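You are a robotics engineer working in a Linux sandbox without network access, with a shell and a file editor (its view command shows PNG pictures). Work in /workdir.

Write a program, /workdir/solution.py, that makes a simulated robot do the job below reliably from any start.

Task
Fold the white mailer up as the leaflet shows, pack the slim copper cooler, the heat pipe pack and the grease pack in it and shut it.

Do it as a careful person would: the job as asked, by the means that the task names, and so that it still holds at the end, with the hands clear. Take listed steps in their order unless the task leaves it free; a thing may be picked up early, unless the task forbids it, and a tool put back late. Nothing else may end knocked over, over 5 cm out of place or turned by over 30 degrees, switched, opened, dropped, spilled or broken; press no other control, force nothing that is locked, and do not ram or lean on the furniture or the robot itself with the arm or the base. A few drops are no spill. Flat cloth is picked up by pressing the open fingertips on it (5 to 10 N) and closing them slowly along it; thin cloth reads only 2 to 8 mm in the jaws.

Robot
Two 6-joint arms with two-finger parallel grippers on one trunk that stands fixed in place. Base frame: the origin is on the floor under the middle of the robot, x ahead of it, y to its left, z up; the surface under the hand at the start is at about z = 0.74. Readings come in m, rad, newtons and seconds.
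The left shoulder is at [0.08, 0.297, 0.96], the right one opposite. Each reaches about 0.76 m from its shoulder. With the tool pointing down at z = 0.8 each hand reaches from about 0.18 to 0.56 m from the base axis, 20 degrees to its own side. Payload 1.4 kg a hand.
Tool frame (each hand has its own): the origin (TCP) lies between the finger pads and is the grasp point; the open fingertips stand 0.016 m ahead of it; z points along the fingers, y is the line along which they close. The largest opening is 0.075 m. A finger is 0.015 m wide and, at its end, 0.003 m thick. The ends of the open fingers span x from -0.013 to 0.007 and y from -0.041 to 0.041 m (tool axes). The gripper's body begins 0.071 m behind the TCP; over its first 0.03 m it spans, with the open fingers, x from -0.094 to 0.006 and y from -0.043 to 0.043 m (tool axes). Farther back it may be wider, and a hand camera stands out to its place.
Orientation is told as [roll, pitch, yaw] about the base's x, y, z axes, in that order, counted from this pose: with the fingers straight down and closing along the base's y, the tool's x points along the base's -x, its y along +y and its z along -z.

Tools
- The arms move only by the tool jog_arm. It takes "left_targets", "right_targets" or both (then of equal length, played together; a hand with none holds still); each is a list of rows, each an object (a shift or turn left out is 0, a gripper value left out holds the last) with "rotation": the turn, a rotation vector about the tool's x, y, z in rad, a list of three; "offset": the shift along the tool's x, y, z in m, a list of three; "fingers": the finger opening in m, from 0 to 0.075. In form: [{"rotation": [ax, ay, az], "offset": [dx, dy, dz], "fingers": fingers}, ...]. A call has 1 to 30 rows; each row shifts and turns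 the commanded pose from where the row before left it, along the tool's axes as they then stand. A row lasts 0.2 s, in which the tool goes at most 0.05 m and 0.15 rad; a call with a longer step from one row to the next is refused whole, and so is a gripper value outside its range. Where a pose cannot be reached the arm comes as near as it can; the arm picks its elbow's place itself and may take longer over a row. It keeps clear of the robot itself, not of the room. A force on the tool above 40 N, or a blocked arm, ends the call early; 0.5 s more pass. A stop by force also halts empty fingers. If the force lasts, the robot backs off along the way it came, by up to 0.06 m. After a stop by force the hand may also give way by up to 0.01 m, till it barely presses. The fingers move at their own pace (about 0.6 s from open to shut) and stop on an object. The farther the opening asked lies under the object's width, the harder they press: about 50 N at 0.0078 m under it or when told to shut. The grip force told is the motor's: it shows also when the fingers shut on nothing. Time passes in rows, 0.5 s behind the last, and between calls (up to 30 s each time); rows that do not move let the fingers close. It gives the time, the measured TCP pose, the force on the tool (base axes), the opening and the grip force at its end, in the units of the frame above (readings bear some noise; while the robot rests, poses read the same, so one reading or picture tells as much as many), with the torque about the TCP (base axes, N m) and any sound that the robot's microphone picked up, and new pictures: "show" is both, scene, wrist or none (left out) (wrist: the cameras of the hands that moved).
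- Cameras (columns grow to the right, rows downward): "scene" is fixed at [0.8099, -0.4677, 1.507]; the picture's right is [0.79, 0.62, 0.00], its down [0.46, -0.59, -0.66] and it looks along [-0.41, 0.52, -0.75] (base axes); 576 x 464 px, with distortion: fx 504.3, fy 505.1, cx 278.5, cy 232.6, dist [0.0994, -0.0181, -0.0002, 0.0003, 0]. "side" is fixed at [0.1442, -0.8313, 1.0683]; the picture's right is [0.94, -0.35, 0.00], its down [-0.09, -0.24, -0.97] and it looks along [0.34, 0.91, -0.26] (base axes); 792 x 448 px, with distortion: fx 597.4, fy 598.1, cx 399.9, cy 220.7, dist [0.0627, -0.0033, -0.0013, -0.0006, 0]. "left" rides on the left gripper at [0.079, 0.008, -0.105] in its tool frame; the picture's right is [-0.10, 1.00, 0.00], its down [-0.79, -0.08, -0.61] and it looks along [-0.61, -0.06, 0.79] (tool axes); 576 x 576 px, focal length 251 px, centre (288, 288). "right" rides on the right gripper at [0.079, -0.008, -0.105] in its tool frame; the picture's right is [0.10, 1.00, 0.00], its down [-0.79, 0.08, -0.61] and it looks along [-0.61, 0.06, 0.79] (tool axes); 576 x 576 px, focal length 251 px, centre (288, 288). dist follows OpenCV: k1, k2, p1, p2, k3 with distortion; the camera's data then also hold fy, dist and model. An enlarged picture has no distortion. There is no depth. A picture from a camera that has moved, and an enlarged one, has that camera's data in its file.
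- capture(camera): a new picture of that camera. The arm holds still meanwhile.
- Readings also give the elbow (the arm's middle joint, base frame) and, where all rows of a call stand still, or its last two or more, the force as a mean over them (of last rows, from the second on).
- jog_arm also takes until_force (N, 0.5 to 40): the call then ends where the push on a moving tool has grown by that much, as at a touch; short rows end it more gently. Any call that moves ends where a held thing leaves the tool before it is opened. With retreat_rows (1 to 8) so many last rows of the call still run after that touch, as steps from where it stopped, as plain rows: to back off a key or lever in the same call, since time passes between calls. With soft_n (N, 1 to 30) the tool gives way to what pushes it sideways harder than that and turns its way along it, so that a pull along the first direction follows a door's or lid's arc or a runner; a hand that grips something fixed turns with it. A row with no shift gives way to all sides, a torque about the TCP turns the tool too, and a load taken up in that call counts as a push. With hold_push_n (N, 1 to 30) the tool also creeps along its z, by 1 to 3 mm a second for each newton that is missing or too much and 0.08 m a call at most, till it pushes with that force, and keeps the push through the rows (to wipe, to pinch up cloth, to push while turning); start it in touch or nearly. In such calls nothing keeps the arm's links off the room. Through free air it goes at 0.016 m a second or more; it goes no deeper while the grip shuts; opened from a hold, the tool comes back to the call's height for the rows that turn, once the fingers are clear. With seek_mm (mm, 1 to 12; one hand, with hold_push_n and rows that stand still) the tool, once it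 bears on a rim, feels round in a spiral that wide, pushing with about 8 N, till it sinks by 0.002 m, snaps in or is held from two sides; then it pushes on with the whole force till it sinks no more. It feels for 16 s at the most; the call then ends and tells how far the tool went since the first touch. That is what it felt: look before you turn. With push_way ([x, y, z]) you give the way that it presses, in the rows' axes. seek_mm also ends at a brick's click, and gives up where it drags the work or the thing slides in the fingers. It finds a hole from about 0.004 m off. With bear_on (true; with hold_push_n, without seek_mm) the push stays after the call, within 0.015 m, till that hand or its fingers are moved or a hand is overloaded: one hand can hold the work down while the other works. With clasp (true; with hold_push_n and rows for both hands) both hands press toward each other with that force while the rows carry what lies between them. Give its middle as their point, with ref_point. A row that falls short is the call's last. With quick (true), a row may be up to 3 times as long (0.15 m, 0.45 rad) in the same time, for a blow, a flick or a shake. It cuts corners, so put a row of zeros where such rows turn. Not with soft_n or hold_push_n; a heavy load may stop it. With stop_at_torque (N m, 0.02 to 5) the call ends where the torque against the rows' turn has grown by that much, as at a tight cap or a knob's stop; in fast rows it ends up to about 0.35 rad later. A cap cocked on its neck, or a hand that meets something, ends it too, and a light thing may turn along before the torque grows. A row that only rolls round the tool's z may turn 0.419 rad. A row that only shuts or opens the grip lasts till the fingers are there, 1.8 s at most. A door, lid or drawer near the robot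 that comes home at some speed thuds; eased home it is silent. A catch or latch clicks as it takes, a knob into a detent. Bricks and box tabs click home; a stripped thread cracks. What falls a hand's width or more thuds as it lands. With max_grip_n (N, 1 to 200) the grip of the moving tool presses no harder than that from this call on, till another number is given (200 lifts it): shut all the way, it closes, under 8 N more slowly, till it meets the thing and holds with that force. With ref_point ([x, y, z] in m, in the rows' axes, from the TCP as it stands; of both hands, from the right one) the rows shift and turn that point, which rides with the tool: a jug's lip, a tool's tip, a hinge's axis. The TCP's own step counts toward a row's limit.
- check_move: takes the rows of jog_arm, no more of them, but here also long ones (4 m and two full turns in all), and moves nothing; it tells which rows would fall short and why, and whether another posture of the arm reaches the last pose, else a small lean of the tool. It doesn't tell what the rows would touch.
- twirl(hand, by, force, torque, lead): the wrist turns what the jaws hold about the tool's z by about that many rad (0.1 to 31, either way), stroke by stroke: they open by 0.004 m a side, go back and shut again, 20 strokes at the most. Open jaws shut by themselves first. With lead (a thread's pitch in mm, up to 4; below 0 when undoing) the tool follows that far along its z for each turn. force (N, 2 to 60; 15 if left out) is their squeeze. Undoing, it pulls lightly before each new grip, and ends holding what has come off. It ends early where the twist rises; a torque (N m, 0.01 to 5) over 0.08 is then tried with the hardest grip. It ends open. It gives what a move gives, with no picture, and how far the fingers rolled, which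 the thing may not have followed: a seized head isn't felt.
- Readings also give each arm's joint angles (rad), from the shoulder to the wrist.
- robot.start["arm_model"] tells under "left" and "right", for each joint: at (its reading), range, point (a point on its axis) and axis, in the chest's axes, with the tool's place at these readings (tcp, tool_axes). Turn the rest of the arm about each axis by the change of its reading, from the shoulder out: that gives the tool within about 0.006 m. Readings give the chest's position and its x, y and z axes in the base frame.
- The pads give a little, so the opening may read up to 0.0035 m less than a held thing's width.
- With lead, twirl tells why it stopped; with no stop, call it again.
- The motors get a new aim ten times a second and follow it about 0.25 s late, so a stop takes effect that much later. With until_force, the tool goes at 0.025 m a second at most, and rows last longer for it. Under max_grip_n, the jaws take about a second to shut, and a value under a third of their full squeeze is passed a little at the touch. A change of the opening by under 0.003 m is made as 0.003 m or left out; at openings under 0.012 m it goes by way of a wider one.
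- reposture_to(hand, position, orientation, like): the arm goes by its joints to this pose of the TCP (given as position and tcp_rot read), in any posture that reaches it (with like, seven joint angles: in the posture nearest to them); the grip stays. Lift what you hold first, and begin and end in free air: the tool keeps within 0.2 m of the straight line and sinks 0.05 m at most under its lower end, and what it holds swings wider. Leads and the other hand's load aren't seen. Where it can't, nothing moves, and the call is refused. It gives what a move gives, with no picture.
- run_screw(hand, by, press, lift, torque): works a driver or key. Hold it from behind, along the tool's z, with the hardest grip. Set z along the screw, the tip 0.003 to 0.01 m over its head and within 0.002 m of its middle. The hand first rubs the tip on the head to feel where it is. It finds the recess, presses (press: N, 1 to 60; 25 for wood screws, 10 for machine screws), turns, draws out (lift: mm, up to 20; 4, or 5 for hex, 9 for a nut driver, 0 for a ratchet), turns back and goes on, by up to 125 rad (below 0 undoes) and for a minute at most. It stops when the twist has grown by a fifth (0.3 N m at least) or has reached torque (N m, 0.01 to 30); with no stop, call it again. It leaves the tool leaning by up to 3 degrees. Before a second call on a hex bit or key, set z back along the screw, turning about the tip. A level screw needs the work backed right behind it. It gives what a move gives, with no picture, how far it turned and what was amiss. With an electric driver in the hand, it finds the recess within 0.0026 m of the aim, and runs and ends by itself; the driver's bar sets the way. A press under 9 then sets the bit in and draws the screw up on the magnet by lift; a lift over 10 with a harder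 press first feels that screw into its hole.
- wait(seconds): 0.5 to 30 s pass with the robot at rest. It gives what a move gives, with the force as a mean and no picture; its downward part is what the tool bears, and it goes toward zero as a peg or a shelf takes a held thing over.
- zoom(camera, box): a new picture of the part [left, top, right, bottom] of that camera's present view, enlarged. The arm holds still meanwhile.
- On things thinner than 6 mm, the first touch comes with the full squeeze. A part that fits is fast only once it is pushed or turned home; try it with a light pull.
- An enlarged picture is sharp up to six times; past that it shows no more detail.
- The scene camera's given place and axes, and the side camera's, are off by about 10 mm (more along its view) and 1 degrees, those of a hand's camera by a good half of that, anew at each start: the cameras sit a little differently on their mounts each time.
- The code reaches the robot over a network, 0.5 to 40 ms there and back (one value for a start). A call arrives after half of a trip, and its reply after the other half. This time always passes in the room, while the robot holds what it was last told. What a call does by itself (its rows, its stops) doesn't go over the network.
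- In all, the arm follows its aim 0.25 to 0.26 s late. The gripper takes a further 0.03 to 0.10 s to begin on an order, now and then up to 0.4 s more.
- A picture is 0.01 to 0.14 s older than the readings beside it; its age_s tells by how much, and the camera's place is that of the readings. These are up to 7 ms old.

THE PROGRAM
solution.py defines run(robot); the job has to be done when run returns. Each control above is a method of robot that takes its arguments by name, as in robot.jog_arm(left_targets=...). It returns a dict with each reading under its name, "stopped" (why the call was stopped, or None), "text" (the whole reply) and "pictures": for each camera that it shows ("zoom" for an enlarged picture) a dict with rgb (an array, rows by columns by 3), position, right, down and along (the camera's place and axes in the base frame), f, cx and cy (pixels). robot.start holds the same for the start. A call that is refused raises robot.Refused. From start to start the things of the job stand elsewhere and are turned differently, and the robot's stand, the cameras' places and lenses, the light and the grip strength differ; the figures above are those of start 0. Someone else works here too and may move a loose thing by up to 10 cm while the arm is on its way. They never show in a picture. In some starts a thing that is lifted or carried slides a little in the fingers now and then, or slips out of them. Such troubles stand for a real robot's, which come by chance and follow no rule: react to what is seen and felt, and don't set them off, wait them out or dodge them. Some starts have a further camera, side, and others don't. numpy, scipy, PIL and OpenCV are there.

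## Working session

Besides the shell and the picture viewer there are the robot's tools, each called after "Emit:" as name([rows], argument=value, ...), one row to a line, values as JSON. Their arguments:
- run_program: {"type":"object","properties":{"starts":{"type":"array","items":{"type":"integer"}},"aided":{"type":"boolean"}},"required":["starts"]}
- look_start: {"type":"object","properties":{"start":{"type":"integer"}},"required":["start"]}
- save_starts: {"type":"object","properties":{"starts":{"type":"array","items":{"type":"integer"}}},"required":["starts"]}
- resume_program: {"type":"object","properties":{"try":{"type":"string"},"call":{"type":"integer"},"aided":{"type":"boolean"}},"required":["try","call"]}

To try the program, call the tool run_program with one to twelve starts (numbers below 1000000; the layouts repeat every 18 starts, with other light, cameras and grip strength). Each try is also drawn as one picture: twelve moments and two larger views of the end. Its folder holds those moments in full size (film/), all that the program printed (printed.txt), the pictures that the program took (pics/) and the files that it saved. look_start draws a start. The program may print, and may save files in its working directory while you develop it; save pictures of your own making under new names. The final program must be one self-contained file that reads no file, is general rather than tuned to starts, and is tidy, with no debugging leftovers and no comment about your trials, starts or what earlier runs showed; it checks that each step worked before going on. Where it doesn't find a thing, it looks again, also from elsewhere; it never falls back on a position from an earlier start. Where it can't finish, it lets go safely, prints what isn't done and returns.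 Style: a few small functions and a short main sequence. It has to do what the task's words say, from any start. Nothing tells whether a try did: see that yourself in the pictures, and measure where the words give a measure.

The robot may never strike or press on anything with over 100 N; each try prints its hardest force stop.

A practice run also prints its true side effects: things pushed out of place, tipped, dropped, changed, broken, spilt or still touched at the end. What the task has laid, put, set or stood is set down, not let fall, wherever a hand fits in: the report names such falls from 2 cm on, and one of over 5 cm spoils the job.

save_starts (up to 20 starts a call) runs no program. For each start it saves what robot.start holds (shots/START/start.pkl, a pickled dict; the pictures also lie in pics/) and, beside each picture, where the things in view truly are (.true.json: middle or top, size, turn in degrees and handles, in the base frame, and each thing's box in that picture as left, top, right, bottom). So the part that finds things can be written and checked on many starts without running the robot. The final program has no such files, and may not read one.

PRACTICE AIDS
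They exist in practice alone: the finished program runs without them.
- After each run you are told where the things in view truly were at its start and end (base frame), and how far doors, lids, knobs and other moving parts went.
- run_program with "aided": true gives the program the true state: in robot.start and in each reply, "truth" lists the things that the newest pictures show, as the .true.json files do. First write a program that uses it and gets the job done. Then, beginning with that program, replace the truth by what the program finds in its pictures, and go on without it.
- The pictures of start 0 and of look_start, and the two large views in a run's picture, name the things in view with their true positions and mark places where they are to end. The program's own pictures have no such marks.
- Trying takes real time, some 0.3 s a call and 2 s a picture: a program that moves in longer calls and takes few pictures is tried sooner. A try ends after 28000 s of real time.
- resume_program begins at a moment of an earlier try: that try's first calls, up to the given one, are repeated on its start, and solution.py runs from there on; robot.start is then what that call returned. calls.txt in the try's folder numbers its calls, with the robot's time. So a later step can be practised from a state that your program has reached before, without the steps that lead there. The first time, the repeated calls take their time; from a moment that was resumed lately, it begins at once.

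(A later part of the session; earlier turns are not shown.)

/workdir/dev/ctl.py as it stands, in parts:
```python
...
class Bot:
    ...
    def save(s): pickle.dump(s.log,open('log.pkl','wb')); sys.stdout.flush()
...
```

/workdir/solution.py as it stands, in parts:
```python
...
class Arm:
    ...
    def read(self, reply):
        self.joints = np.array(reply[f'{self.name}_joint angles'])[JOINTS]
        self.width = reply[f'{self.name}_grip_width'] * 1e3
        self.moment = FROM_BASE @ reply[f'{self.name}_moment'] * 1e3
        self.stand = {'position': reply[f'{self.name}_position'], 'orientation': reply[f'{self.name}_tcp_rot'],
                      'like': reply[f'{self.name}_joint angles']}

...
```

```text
truly, at the end (base frame, m): white mailer middle [0.358, 0.002, 0.741], turned -88.0 degrees; slim copper cooler middle [0.353, 0.005, 0.751], turned -89.0 degrees; white mailer inside top [0.362, 0.002, 0.743], turned -88.0 degrees; heat pipe pack middle [0.35, -0.008, 0.767], turned -88.0 degrees; grease pack middle [0.344, 0.008, 0.783], turned -89.0 degrees; white mailer left wall top middle [0.355, 0.092, 0.809], turned to 93.1 degrees (shut 90.0, open 0.0); white mailer right wall top middle [0.36, -0.088, 0.809], turned to 93.1 degrees (shut 90.0, open 0.0); white mailer left lid wing middle [0.357, 0.082, 0.782], turned to 94.0 degrees (shut 90.0, open 0.0); white mailer right lid wing middle [0.362, -0.079, 0.782], turned to 94.0 degrees (shut 90.0, open 0.0); white mailer right front ear middle [0.329, -0.089, 0.774], turned to 89.5 degrees (shut 90.0, open 0.0); white mailer left front ear middle [0.324, 0.091, 0.774], turned to 89.5 degrees (shut 90.0, open 0.0); white mailer left outer wall middle [0.355, 0.095, 0.776], turned to 89.6 degrees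 (shut 90.0, open 0.0); white mailer right outer wall middle [0.36, -0.092, 0.776], turned to 89.6 degrees (shut 90.0, open 0.0); white mailer left inner wall middle [0.355, 0.088, 0.776], turned to 86.3 degrees (shut 90.0, open 0.0); white mailer right inner wall middle [0.36, -0.085, 0.776], turned to 86.3 degrees (shut 90.0, open 0.0); white mailer left back ear middle [0.386, 0.093, 0.774], turned to 89.5 degrees (shut 90.0, open 0.0)
truly, parts that move: white mailer front wall turns from 90 (shut) to 0 (open) degrees: 0 at the start, 0 to 158.9 on the way, 89.4 at the end; white mailer right front ear turns from 90 (shut) to 0 (open) degrees: -0 at the start, -70.6 to 150.4 on the way, 89.5 at the end; white mailer left front ear turns from 90 (shut) to 0 (open) degrees: -0 at the start, -70.6 to 149.5 on the way, 89.5 at the end; white mailer right wall top turns from 90 (shut) to 0 (open) degrees: 0 at the start, -0.1 to 99.7 on the way, 93.1 at the end; white mailer right inner wall turns from 90 (shut) to 0 (open) degrees: 0 at the start, 0 to 110.6 on the way, 86.3 at the end; white mailer right outer wall turns from 90 (shut) to 0 (open) degrees: -0 at the start, -0.1 to 90.4 on the way, 89.6 at the end; white mailer right back ear turns from 90 (shut) to 0 (open) degrees: 0 at the start, 0 to 158.7 on the way, 89.5 at the end; white mailer left outer wall turns from 90 (shut) to 0 (open) degrees: -0 at the start, -0.1 to 90.4 on the way, 89.6 at the end

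start 1070: the program ran to its end; ended at 1152 s after 1153 calls; force stops 0; side effects: none; picture: runs/150_start1070/film.png
truly, at the start (base frame, m): white mailer middle [0.442, -0.104, 0.741], turned -73.0 degrees; slim copper cooler middle [0.593, 0.163, 0.748], turned 162.0 degrees; white mailer inside top [0.446, -0.103, 0.743], turned -73.0 degrees; heat pipe pack middle [0.656, -0.367, 0.748], turned -22.0 degrees; grease pack middle [0.594, 0.268, 0.748], turned -129.0 degrees; white mailer front wall middle [0.356, -0.131, 0.741], turned to 0.0 degrees (shut 90.0, open 0.0); white mailer left front ear middle [0.322, -0.021, 0.741], turned to -0.0 degrees (shut 90.0, open 0.0); white mailer right front ear middle [0.391, -0.24, 0.741], turned to -0.0 degrees (shut 90.0, open 0.0); white mailer left outer wall middle [0.404, 0.018, 0.741], turned to -0.0 degrees (shut 90.0, open 0.0); white mailer right outer wall middle [0.48, -0.225, 0.741], turned to -0.0 degrees (shut 90.0, open 0.0); white mailer left wall top middle [0.392, 0.054, 0.741], turned to 0.0 degrees (shut 90.0, open 0.0); white mailer right wall top middle [0.491, -0.261, 0.741], turned to 0.0 degrees (shut 90.0, open 0.0); white mailer back wall middle [0.528, -0.077, 0.741], turned to -0.0 degrees (shut 90.0, open 0.0); white mailer left inner wall middle [0.381, 0.089, 0.741], turned to 0.0 degrees (shut 90.0, open 0.0); white mailer left back ear middle [0.492, 0.033, 0.741], turned to 0.0 degrees (shut 90.0, open 0.0); white mailer right inner wall middle [0.502, -0.296, 0.741], turned to 0.0 degrees (shut 90.0, open 0.0)
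truly, at the end (base frame, m): white mailer middle [0.377, -0.006, 0.741], turned -90.0 degrees; slim copper cooler middle [0.372, -0.006, 0.751], turned 90.0 degrees; white mailer inside top [0.381, -0.006, 0.743], turned -90.0 degrees; heat pipe pack middle [0.365, -0.015, 0.767], turned 92.0 degrees; grease pack middle [0.365, -0.005, 0.783], turned 90.0 degrees; white mailer left wall top middle [0.376, 0.084, 0.809], turned to 93.2 degrees (shut 90.0, open 0.0); white mailer right wall top middle [0.377, -0.096, 0.809], turned to 93.1 degrees (shut 90.0, open 0.0); white mailer left front ear middle [0.345, 0.084, 0.774], turned to 89.5 degrees (shut 90.0, open 0.0); white mailer left lid wing middle [0.378, 0.074, 0.782], turned to 94.2 degrees (shut 90.0, open 0.0); white mailer right front ear middle [0.346, -0.096, 0.774], turned to 89.5 degrees (shut 90.0, open 0.0); white mailer right lid wing middle [0.379, -0.086, 0.782], turned to 94.0 degrees (shut 90.0, open 0.0); white mailer left outer wall middle [0.376, 0.088, 0.776], turned to 89.6 degrees (shut 90.0, open 0.0); white mailer left inner wall middle [0.376, 0.08, 0.776], turned to 86.2 degrees (shut 90.0, open 0.0); white mailer right outer wall middle [0.377, -0.1, 0.776], turned to 89.6 degrees (shut 90.0, open 0.0); white mailer right inner wall middle [0.377, -0.092, 0.776], turned to 86.3 degrees (shut 90.0, open 0.0); white mailer lid middle [0.377, -0.006, 0.807], turned to 91.5 degrees (shut 90.0, open 0.0)
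truly, parts that move: white mailer front wall turns from 90 (shut) to 0 (open) degrees: 0 at the start, 0 to 156.8 on the way, 89.4 at the end; white mailer left front ear turns from 90 (shut) to 0 (open) degrees: -0 at the start, -64 to 150.1 on the way, 89.5 at the end; white mailer right front ear turns from 90 (shut) to 0 (open) degrees: -0 at the start, -64 to 151.2 on the way, 89.5 at the end; white mailer left outer wall turns from 90 (shut) to 0 (open) degrees: -0 at the start, -0.1 to 90.4 on the way, 89.6 at the end; white mailer right outer wall turns from 90 (shut) to 0 (open) degrees: -0 at the start, -0.1 to 90.4 on the way, 89.6 at the end; white mailer left wall top turns from 90 (shut) to 0 (open) degrees: 0 at the start, 0 to 98.7 on the way, 93.2 at the end; white mailer right wall top turns from 90 (shut) to 0 (open) degrees: 0 at the start, -0.1 to 98.9 on the way, 93.1 at the end; white mailer back wall turns from 90 (shut) to 0 (open) degrees: -0 at the start, -0 to 91 on the way, 90.9 at the end

start 1071: the program ran to its end; ended at 1310 s after 1293 calls; force stops 0; side effects: none; picture: runs/150_start1071/film.png
truly, at the start (base frame, m): white mailer middle [0.435, 0.132, 0.741], turned 150.0 degrees; slim copper cooler middle [0.475, 0.448, 0.748], turned -98.0 degrees; white mailer inside top [0.433, 0.128, 0.743], turned 150.0 degrees; heat pipe pack middle [0.307, -0.225, 0.748], turned 76.0 degrees; grease pack middle [0.294, 0.363, 0.748], turned 178.0 degrees; white mailer right front ear middle [0.381, 0.267, 0.741], turned to -0.0 degrees (shut 90.0, open 0.0); white mailer right lid wing middle [0.252, 0.031, 0.741], turned to 0.0 degrees (shut 90.0, open 0.0); white mailer lid middle [0.345, -0.023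, 0.741], turned to -0.0 degrees (shut 90.0, open 0.0); white mailer tuck flap middle [0.302, -0.097, 0.741], turned to -0.0 degrees (shut 90.0, open 0.0); white mailer right wall top middle [0.293, 0.215, 0.741], turned to 0.0 degrees (shut 90.0, open 0.0); white mailer right outer wall middle [0.325, 0.196, 0.741], turned to -0.0 degrees (shut 90.0, open 0.0); white mailer right inner wall middle [0.261, 0.233, 0.741], turned to 0.0 degrees (shut 90.0, open 0.0); white mailer right back ear middle [0.291, 0.113, 0.741], turned to 0.0 degrees (shut 90.0, open 0.0); white mailer back wall middle [0.39, 0.054, 0.741], turned to -0.0 degrees (shut 90.0, open 0.0); white mailer front wall middle [0.481, 0.21, 0.741], turned to 0.0 degrees (shut 90.0, open 0.0); white mailer left lid wing middle [0.438, -0.077, 0.741], turned to 0.0 degrees (shut 90.0, open 0.0)
truly, at the end (base frame, m): white mailer middle [0.367, -0.006, 0.741], turned -85.0 degrees; slim copper cooler middle [0.361, 0.0, 0.751], turned 94.0 degrees; white mailer inside top [0.371, -0.005, 0.743], turned -85.0 degrees; heat pipe pack middle [0.362, -0.008, 0.767], turned 95.0 degrees; grease pack middle [0.357, -0.008, 0.783], turned 94.0 degrees; white mailer left wall top middle [0.359, 0.084, 0.809], turned to 93.2 degrees (shut 90.0, open 0.0); white mailer right wall top middle [0.374, -0.096, 0.809], turned to 93.6 degrees (shut 90.0, open 0.0); white mailer left lid wing middle [0.362, 0.075, 0.782], turned to 92.0 degrees (shut 90.0, open 0.0); white mailer left front ear middle [0.328, 0.081, 0.774], turned to 89.5 degrees (shut 90.0, open 0.0); white mailer right front ear middle [0.343, -0.098, 0.774], turned to 89.5 degrees (shut 90.0, open 0.0); white mailer left outer wall middle [0.359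, 0.087, 0.776], turned to 89.6 degrees (shut 90.0, open 0.0); white mailer right lid wing middle [0.375, -0.086, 0.782], turned to 94.0 degrees (shut 90.0, open 0.0); white mailer left inner wall middle [0.36, 0.08, 0.776], turned to 86.2 degrees (shut 90.0, open 0.0); white mailer right outer wall middle [0.374, -0.099, 0.776], turned to 89.6 degrees (shut 90.0, open 0.0); white mailer right inner wall middle [0.374, -0.092, 0.776], turned to 85.8 degrees (shut 90.0, open 0.0); white mailer lid middle [0.367, -0.006, 0.807], turned to 91.5 degrees (shut 90.0, open 0.0)
truly, parts that move: white mailer right front ear turns from 90 (shut) to 0 (open) degrees: -0 at the start, -70.2 to 151.1 on the way, 89.5 at the end; white mailer right lid wing turns from 90 (shut) to 0 (open) degrees: 0 at the start, -0.7 to 157.6 on the way, 94 at the end; white mailer lid turns from 90 (shut) to 0 (open) degrees: -0 at the start, -71.3 to 91.5 on the way, 91.5 at the end; white mailer tuck flap turns from 90 (shut) to 0 (open) degrees: -0 at the start, -29.1 to 115.2 on the way, 88.1 at the end; white mailer right wall top turns from 90 (shut) to 0 (open) degrees: 0 at the start, -2.7 to 98.7 on the way, 93.6 at the end; white mailer right outer wall turns from 90 (shut) to 0 (open) degrees: -0 at the start, -0.4 to 90.4 on the way, 89.6 at the end; white mailer right inner wall turns from 90 (shut) to 0 (open) degrees: 0 at the start, 0 to 109 on the way, 85.8 at the end; white mailer right back ear turns from 90 (shut) to 0 (open) degrees: 0 at the start, 0 to 155.8 on the way, 89.5 at the end

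start 1080: the program ran to its end; ended at 1140 s after 1174 calls; force stops 1, the hardest at 40 N; side effects: none; picture: runs/150_start1080/film.png
truly, at the start (base frame, m): white mailer middle [0.306, 0.029, 0.741], turned -98.0 degrees; slim copper cooler middle [0.273, 0.392, 0.748], turned -38.0 degrees; white mailer inside top [0.31, 0.028, 0.743], turned -98.0 degrees; heat pipe pack middle [0.433, -0.296, 0.748], turned 123.0 degrees; grease pack middle [0.486, 0.25, 0.748], turned -15.0 degrees; white mailer left wall top middle [0.33, 0.192, 0.741], turned to 0.0 degrees (shut 90.0, open 0.0); white mailer left inner wall middle [0.335, 0.228, 0.741], turned to 0.0 degrees (shut 90.0, open 0.0); white mailer right outer wall middle [0.287, -0.097, 0.741], turned to -0.0 degrees (shut 90.0, open 0.0); white mailer left outer wall middle [0.325, 0.155, 0.741], turned to -0.0 degrees (shut 90.0, open 0.0); white mailer right back ear middle [0.377, -0.098, 0.741], turned to 0.0 degrees (shut 90.0, open 0.0); white mailer right wall top middle [0.282, -0.134, 0.741], turned to 0.0 degrees (shut 90.0, open 0.0); white mailer left back ear middle [0.411, 0.129, 0.741], turned to 0.0 degrees (shut 90.0, open 0.0); white mailer right inner wall middle [0.277, -0.171, 0.741], turned to 0.0 degrees (shut 90.0, open 0.0); white mailer back wall middle [0.396, 0.015, 0.741], turned to -0.0 degrees (shut 90.0, open 0.0); white mailer left front ear middle [0.235, 0.156, 0.741], turned to -0.0 degrees (shut 90.0, open 0.0); white mailer right front ear middle [0.201, -0.072, 0.741], turned to -0.0 degrees (shut 90.0, open 0.0)
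truly, at the end (base frame, m): white mailer middle [0.367, -0.003, 0.741], turned -92.0 degrees; slim copper cooler middle [0.362, -0.003, 0.751], turned -92.0 degrees; white mailer inside top [0.371, -0.003, 0.743], turned -92.0 degrees; heat pipe pack middle [0.357, -0.001, 0.767], turned -91.0 degrees; grease pack middle [0.355, -0.006, 0.783], turned -92.0 degrees; white mailer right wall top middle [0.364, -0.093, 0.809], turned to 93.5 degrees (shut 90.0, open 0.0); white mailer left wall top middle [0.371, 0.087, 0.809], turned to 93.2 degrees (shut 90.0, open 0.0); white mailer right front ear middle [0.332, -0.092, 0.774], turned to 89.5 degrees (shut 90.0, open 0.0); white mailer right lid wing middle [0.366, -0.084, 0.782], turned to 92.5 degrees (shut 90.0, open 0.0); white mailer right outer wall middle [0.363, -0.097, 0.776], turned to 89.6 degrees (shut 90.0, open 0.0); white mailer left front ear middle [0.339, 0.088, 0.774], turned to 89.5 degrees (shut 90.0, open 0.0); white mailer right inner wall middle [0.364, -0.09, 0.776], turned to 85.9 degrees (shut 90.0, open 0.0); white mailer left lid wing middle [0.372, 0.077, 0.782], turned to 94.2 degrees (shut 90.0, open 0.0); white mailer left outer wall middle [0.371, 0.09, 0.776], turned to 89.6 degrees (shut 90.0, open 0.0); white mailer left inner wall middle [0.37, 0.083, 0.776], turned to 86.2 degrees (shut 90.0, open 0.0); white mailer lid middle [0.368, -0.003, 0.807], turned to 91.5 degrees (shut 90.0, open 0.0)
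truly, parts that move: white mailer left wall top turns from 90 (shut) to 0 (open) degrees: 0 at the start, 0 to 99.4 on the way, 93.2 at the end; white mailer left inner wall turns from 90 (shut) to 0 (open) degrees: 0 at the start, 0 to 110.1 on the way, 86.2 at the end; white mailer right outer wall turns from 90 (shut) to 0 (open) degrees: -0 at the start, -0.1 to 90.4 on the way, 89.6 at the end; white mailer left outer wall turns from 90 (shut) to 0 (open) degrees: -0 at the start, -0.1 to 90.4 on the way, 89.6 at the end; white mailer right back ear turns from 90 (shut) to 0 (open) degrees: 0 at the start, 0 to 157.1 on the way, 89.5 at the end; white mailer right wall top turns from 90 (shut) to 0 (open) degrees: 0 at the start, 0 to 99.4 on the way, 93.5 at the end; white mailer left back ear turns from 90 (shut) to 0 (open) degrees: 0 at the start, 0 to 160.1 on the way, 89.5 at the end; white mailer right inner wall turns from 90 (shut) to 0 (open) degrees: 0 at the start, 0 to 109.8 on the way, 85.9 at the end

start 1081: the program ran to its end; ended at 1143 s after 1129 calls; force stops 0; side effects: none; picture: runs/150_start1081/film.png
truly, at the start (base frame, m): white mailer middle [0.445, 0.072, 0.741], turned -66.0 degrees; slim copper cooler middle [0.456, 0.494, 0.748], turned 56.0 degrees; white mailer inside top [0.449, 0.073, 0.743], turned -66.0 degrees; heat pipe pack middle [0.628, -0.268, 0.748], turned 1.0 degrees; grease pack middle [0.463, 0.38, 0.748], turned 34.0 degrees; white mailer right front ear middle [0.411, -0.07, 0.741], turned to -0.0 degrees (shut 90.0, open 0.0); white mailer front wall middle [0.363, 0.035, 0.741], turned to 0.0 degrees (shut 90.0, open 0.0); white mailer left inner wall middle [0.363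, 0.256, 0.741], turned to 0.0 degrees (shut 90.0, open 0.0); white mailer left wall top middle [0.378, 0.222, 0.741], turned to 0.0 degrees (shut 90.0, open 0.0); white mailer right outer wall middle [0.497, -0.045, 0.741], turned to -0.0 degrees (shut 90.0, open 0.0); white mailer left outer wall middle [0.393, 0.188, 0.741], turned to -0.0 degrees (shut 90.0, open 0.0); white mailer right wall top middle [0.513, -0.079, 0.741], turned to 0.0 degrees (shut 90.0, open 0.0); white mailer right inner wall middle [0.528, -0.112, 0.741], turned to 0.0 degrees (shut 90.0, open 0.0); white mailer left back ear middle [0.48, 0.213, 0.741], turned to 0.0 degrees (shut 90.0, open 0.0); white mailer left front ear middle [0.317, 0.14, 0.741], turned to -0.0 degrees (shut 90.0, open 0.0); white mailer right back ear middle [0.574, 0.003, 0.741], turned to 0.0 degrees (shut 90.0, open 0.0)
truly, at the end (base frame, m): white mailer middle [0.361, -0.004, 0.741], turned -95.0 degrees; slim copper cooler middle [0.355, -0.002, 0.751], turned -95.0 degrees; white mailer inside top [0.365, -0.004, 0.743], turned -95.0 degrees; heat pipe pack middle [0.35, -0.006, 0.767], turned 86.0 degrees; grease pack middle [0.349, -0.004, 0.783], turned -95.0 degrees; white mailer right wall top middle [0.353, -0.093, 0.809], turned to 93.0 degrees (shut 90.0, open 0.0); white mailer left wall top middle [0.368, 0.086, 0.809], turned to 94.0 degrees (shut 90.0, open 0.0); white mailer right lid wing middle [0.355, -0.084, 0.782], turned to 92.7 degrees (shut 90.0, open 0.0); white mailer right front ear middle [0.321, -0.091, 0.774], turned to 89.5 degrees (shut 90.0, open 0.0); white mailer right outer wall middle [0.353, -0.097, 0.776], turned to 89.6 degrees (shut 90.0, open 0.0); white mailer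 right inner wall middle [0.353, -0.09, 0.776], turned to 86.4 degrees (shut 90.0, open 0.0); white mailer left front ear middle [0.337, 0.089, 0.774], turned to 89.5 degrees (shut 90.0, open 0.0); white mailer left lid wing middle [0.369, 0.076, 0.782], turned to 94.7 degrees (shut 90.0, open 0.0); white mailer left outer wall middle [0.368, 0.09, 0.776], turned to 89.6 degrees (shut 90.0, open 0.0); white mailer right back ear middle [0.384, -0.096, 0.774], turned to 89.5 degrees (shut 90.0, open 0.0); white mailer left inner wall middle [0.368, 0.083, 0.776], turned to 85.4 degrees (shut 90.0, open 0.0)
truly, parts that move: white mailer right front ear turns from 90 (shut) to 0 (open) degrees: -0 at the start, -59.4 to 150 on the way, 89.5 at the end; white mailer front wall turns from 90 (shut) to 0 (open) degrees: 0 at the start, 0 to 155.5 on the way, 89.4 at the end; white mailer left inner wall turns from 90 (shut) to 0 (open) degrees: 0 at the start, 0 to 107.9 on the way, 85.4 at the end; white mailer left wall top turns from 90 (shut) to 0 (open) degrees: 0 at the start, -0.1 to 99.6 on the way, 94 at the end; white mailer right outer wall turns from 90 (shut) to 0 (open) degrees: -0 at the start, -0 to 90.4 on the way, 89.6 at the end; white mailer left outer wall turns from 90 (shut) to 0 (open) degrees: -0 at the start, -0 to 90.4 on the way, 89.6 at the end; white mailer right wall top turns from 90 (shut) to 0 (open) degrees: 0 at the start, -0.2 to 99.5 on the way, 93 at the end; white mailer right inner wall turns from 90 (shut) to 0 (open) degrees: 0 at the start, 0 to 109.8 on the way, 86.4 at the end
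```

```bash
cd /workdir; cmp solution.py dev/final.py && cmp solution.py dev/old/final_150.py && echo same; wc -l solution.py; ls runs | grep '^150'; ls runs/150_start1067 runs/150_start1067/film; cat runs/150_start1067/printed.txt | tail -40
```

```text
same
1733 solution.py
150_start1064
150_start1065
150_start1066
150_start1067
150_start1068
150_start1069
150_start1070
150_start1071
150_start1080
150_start1081
runs/150_start1067:
calls.txt
film
film.png
pics
printed.txt
solution.py

runs/150_start1067/film:
00_0s.png
01_37s.png
02_79s.png
03_132s.png
04_190s.png
05_271s.png
06_375s.png
07_517s.png
08_682s.png
09_840s.png
10_982s.png
11_1144s.png
Gave up: the card would not stay folded. Not done: fold the back wall and the right side, fold the left side, fold the right wing, fold the left wing, fold the flap, pack the slim copper cooler, pack the heat pipe pack, pack the grease pack, shut the lid.
```

View /workdir/runs/150_start1067/film.png

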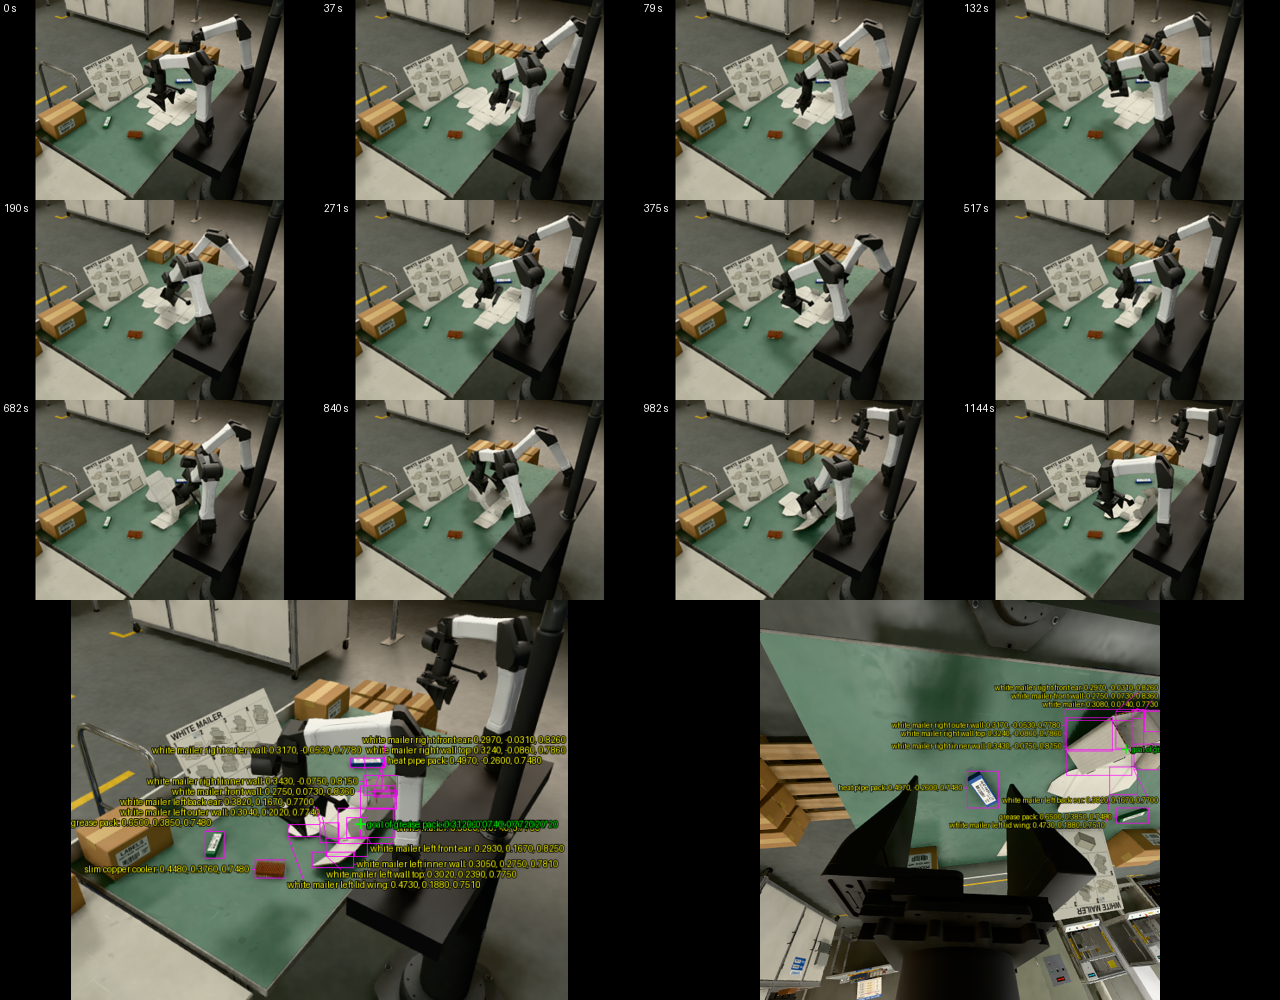

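```bash
cd /workdir; python - <<'E'
from PIL import Image, ImageDraw
import glob
ss=[1064,1065,1066,1068,1069,1070,1071,1080,1081]
W,H=576,464
out=Image.new('RGB',(3*W,3*H))
for i,s in enumerate(ss):
    f=sorted(glob.glob(f'runs/150_start{s}/film/*.png'))[-1]
    im=Image.open(f).convert('RGB'); print(s,f,im.size, '|', open(f'runs/150_start{s}/printed.txt').read().strip()[-200:])
    im=im.resize((W,H)); ImageDraw.Draw(im).text((5,5),str(s),fill=(255,255,0))
    out.paste(im,((i%3)*W,(i//3)*H))
out.save('dev/ends_150.png')
E
for s in 1064 1067 1081; do cmp solution.py runs/150_start$s/solution.py && echo same $s; done; ls -l --time-style=full-iso runs/150_start1064/printed.txt runs/150_start1081/printed.txt solution.py; grep -nE "open\(|truth|pickle|imwrite|\.save\(" solution.py
```

```text
1064 runs/150_start1064/film/11_1241s.png (640, 400) | 
1065 runs/150_start1065/film/11_1184s.png (640, 400) | 
1066 runs/150_start1066/film/11_1197s.png (640, 400) | 
1068 runs/150_start1068/film/11_1120s.png (640, 400) | 
1069 runs/150_start1069/film/11_1168s.png (640, 400) | 
1070 runs/150_start1070/film/11_1152s.png (640, 400) | 
1071 runs/150_start1071/film/11_1310s.png (640, 400) | 
1080 runs/150_start1080/film/11_1140s.png (640, 400) | 
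1081 runs/150_start1081/film/11_1143s.png (640, 400) | 
same 1064
same 1067
same 1081
-rw-r--r-- 1 agent agent     0 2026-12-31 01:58:15.311850350 +0000 runs/150_start1064/printed.txt
-rw-r--r-- 1 agent agent     0 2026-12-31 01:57:42.192987601 +0000 runs/150_start1081/printed.txt
-rw-r--r-- 1 agent agent 81547 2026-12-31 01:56:02.814865330 +0000 solution.py
```

View /workdir/dev/ends_150.png

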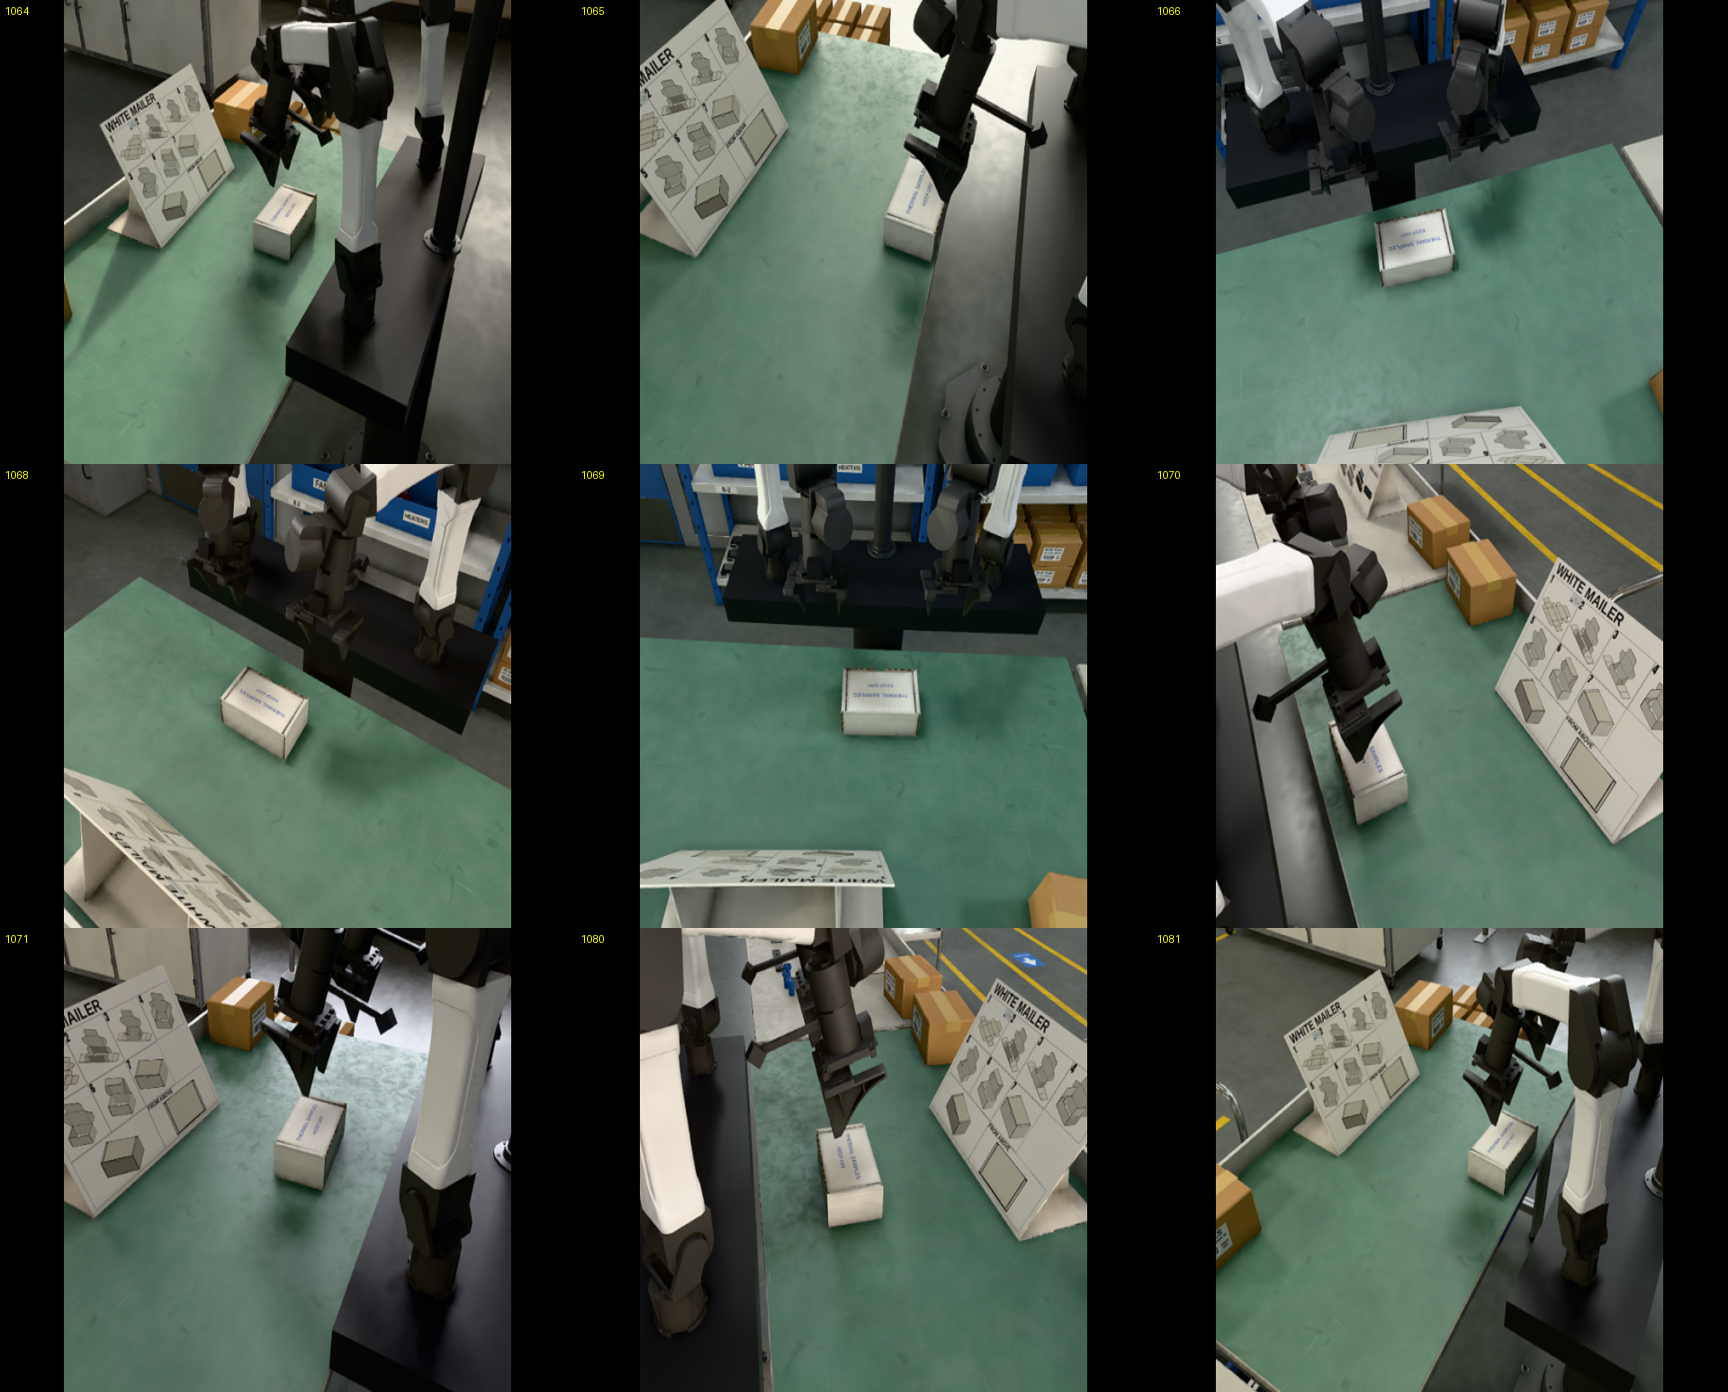

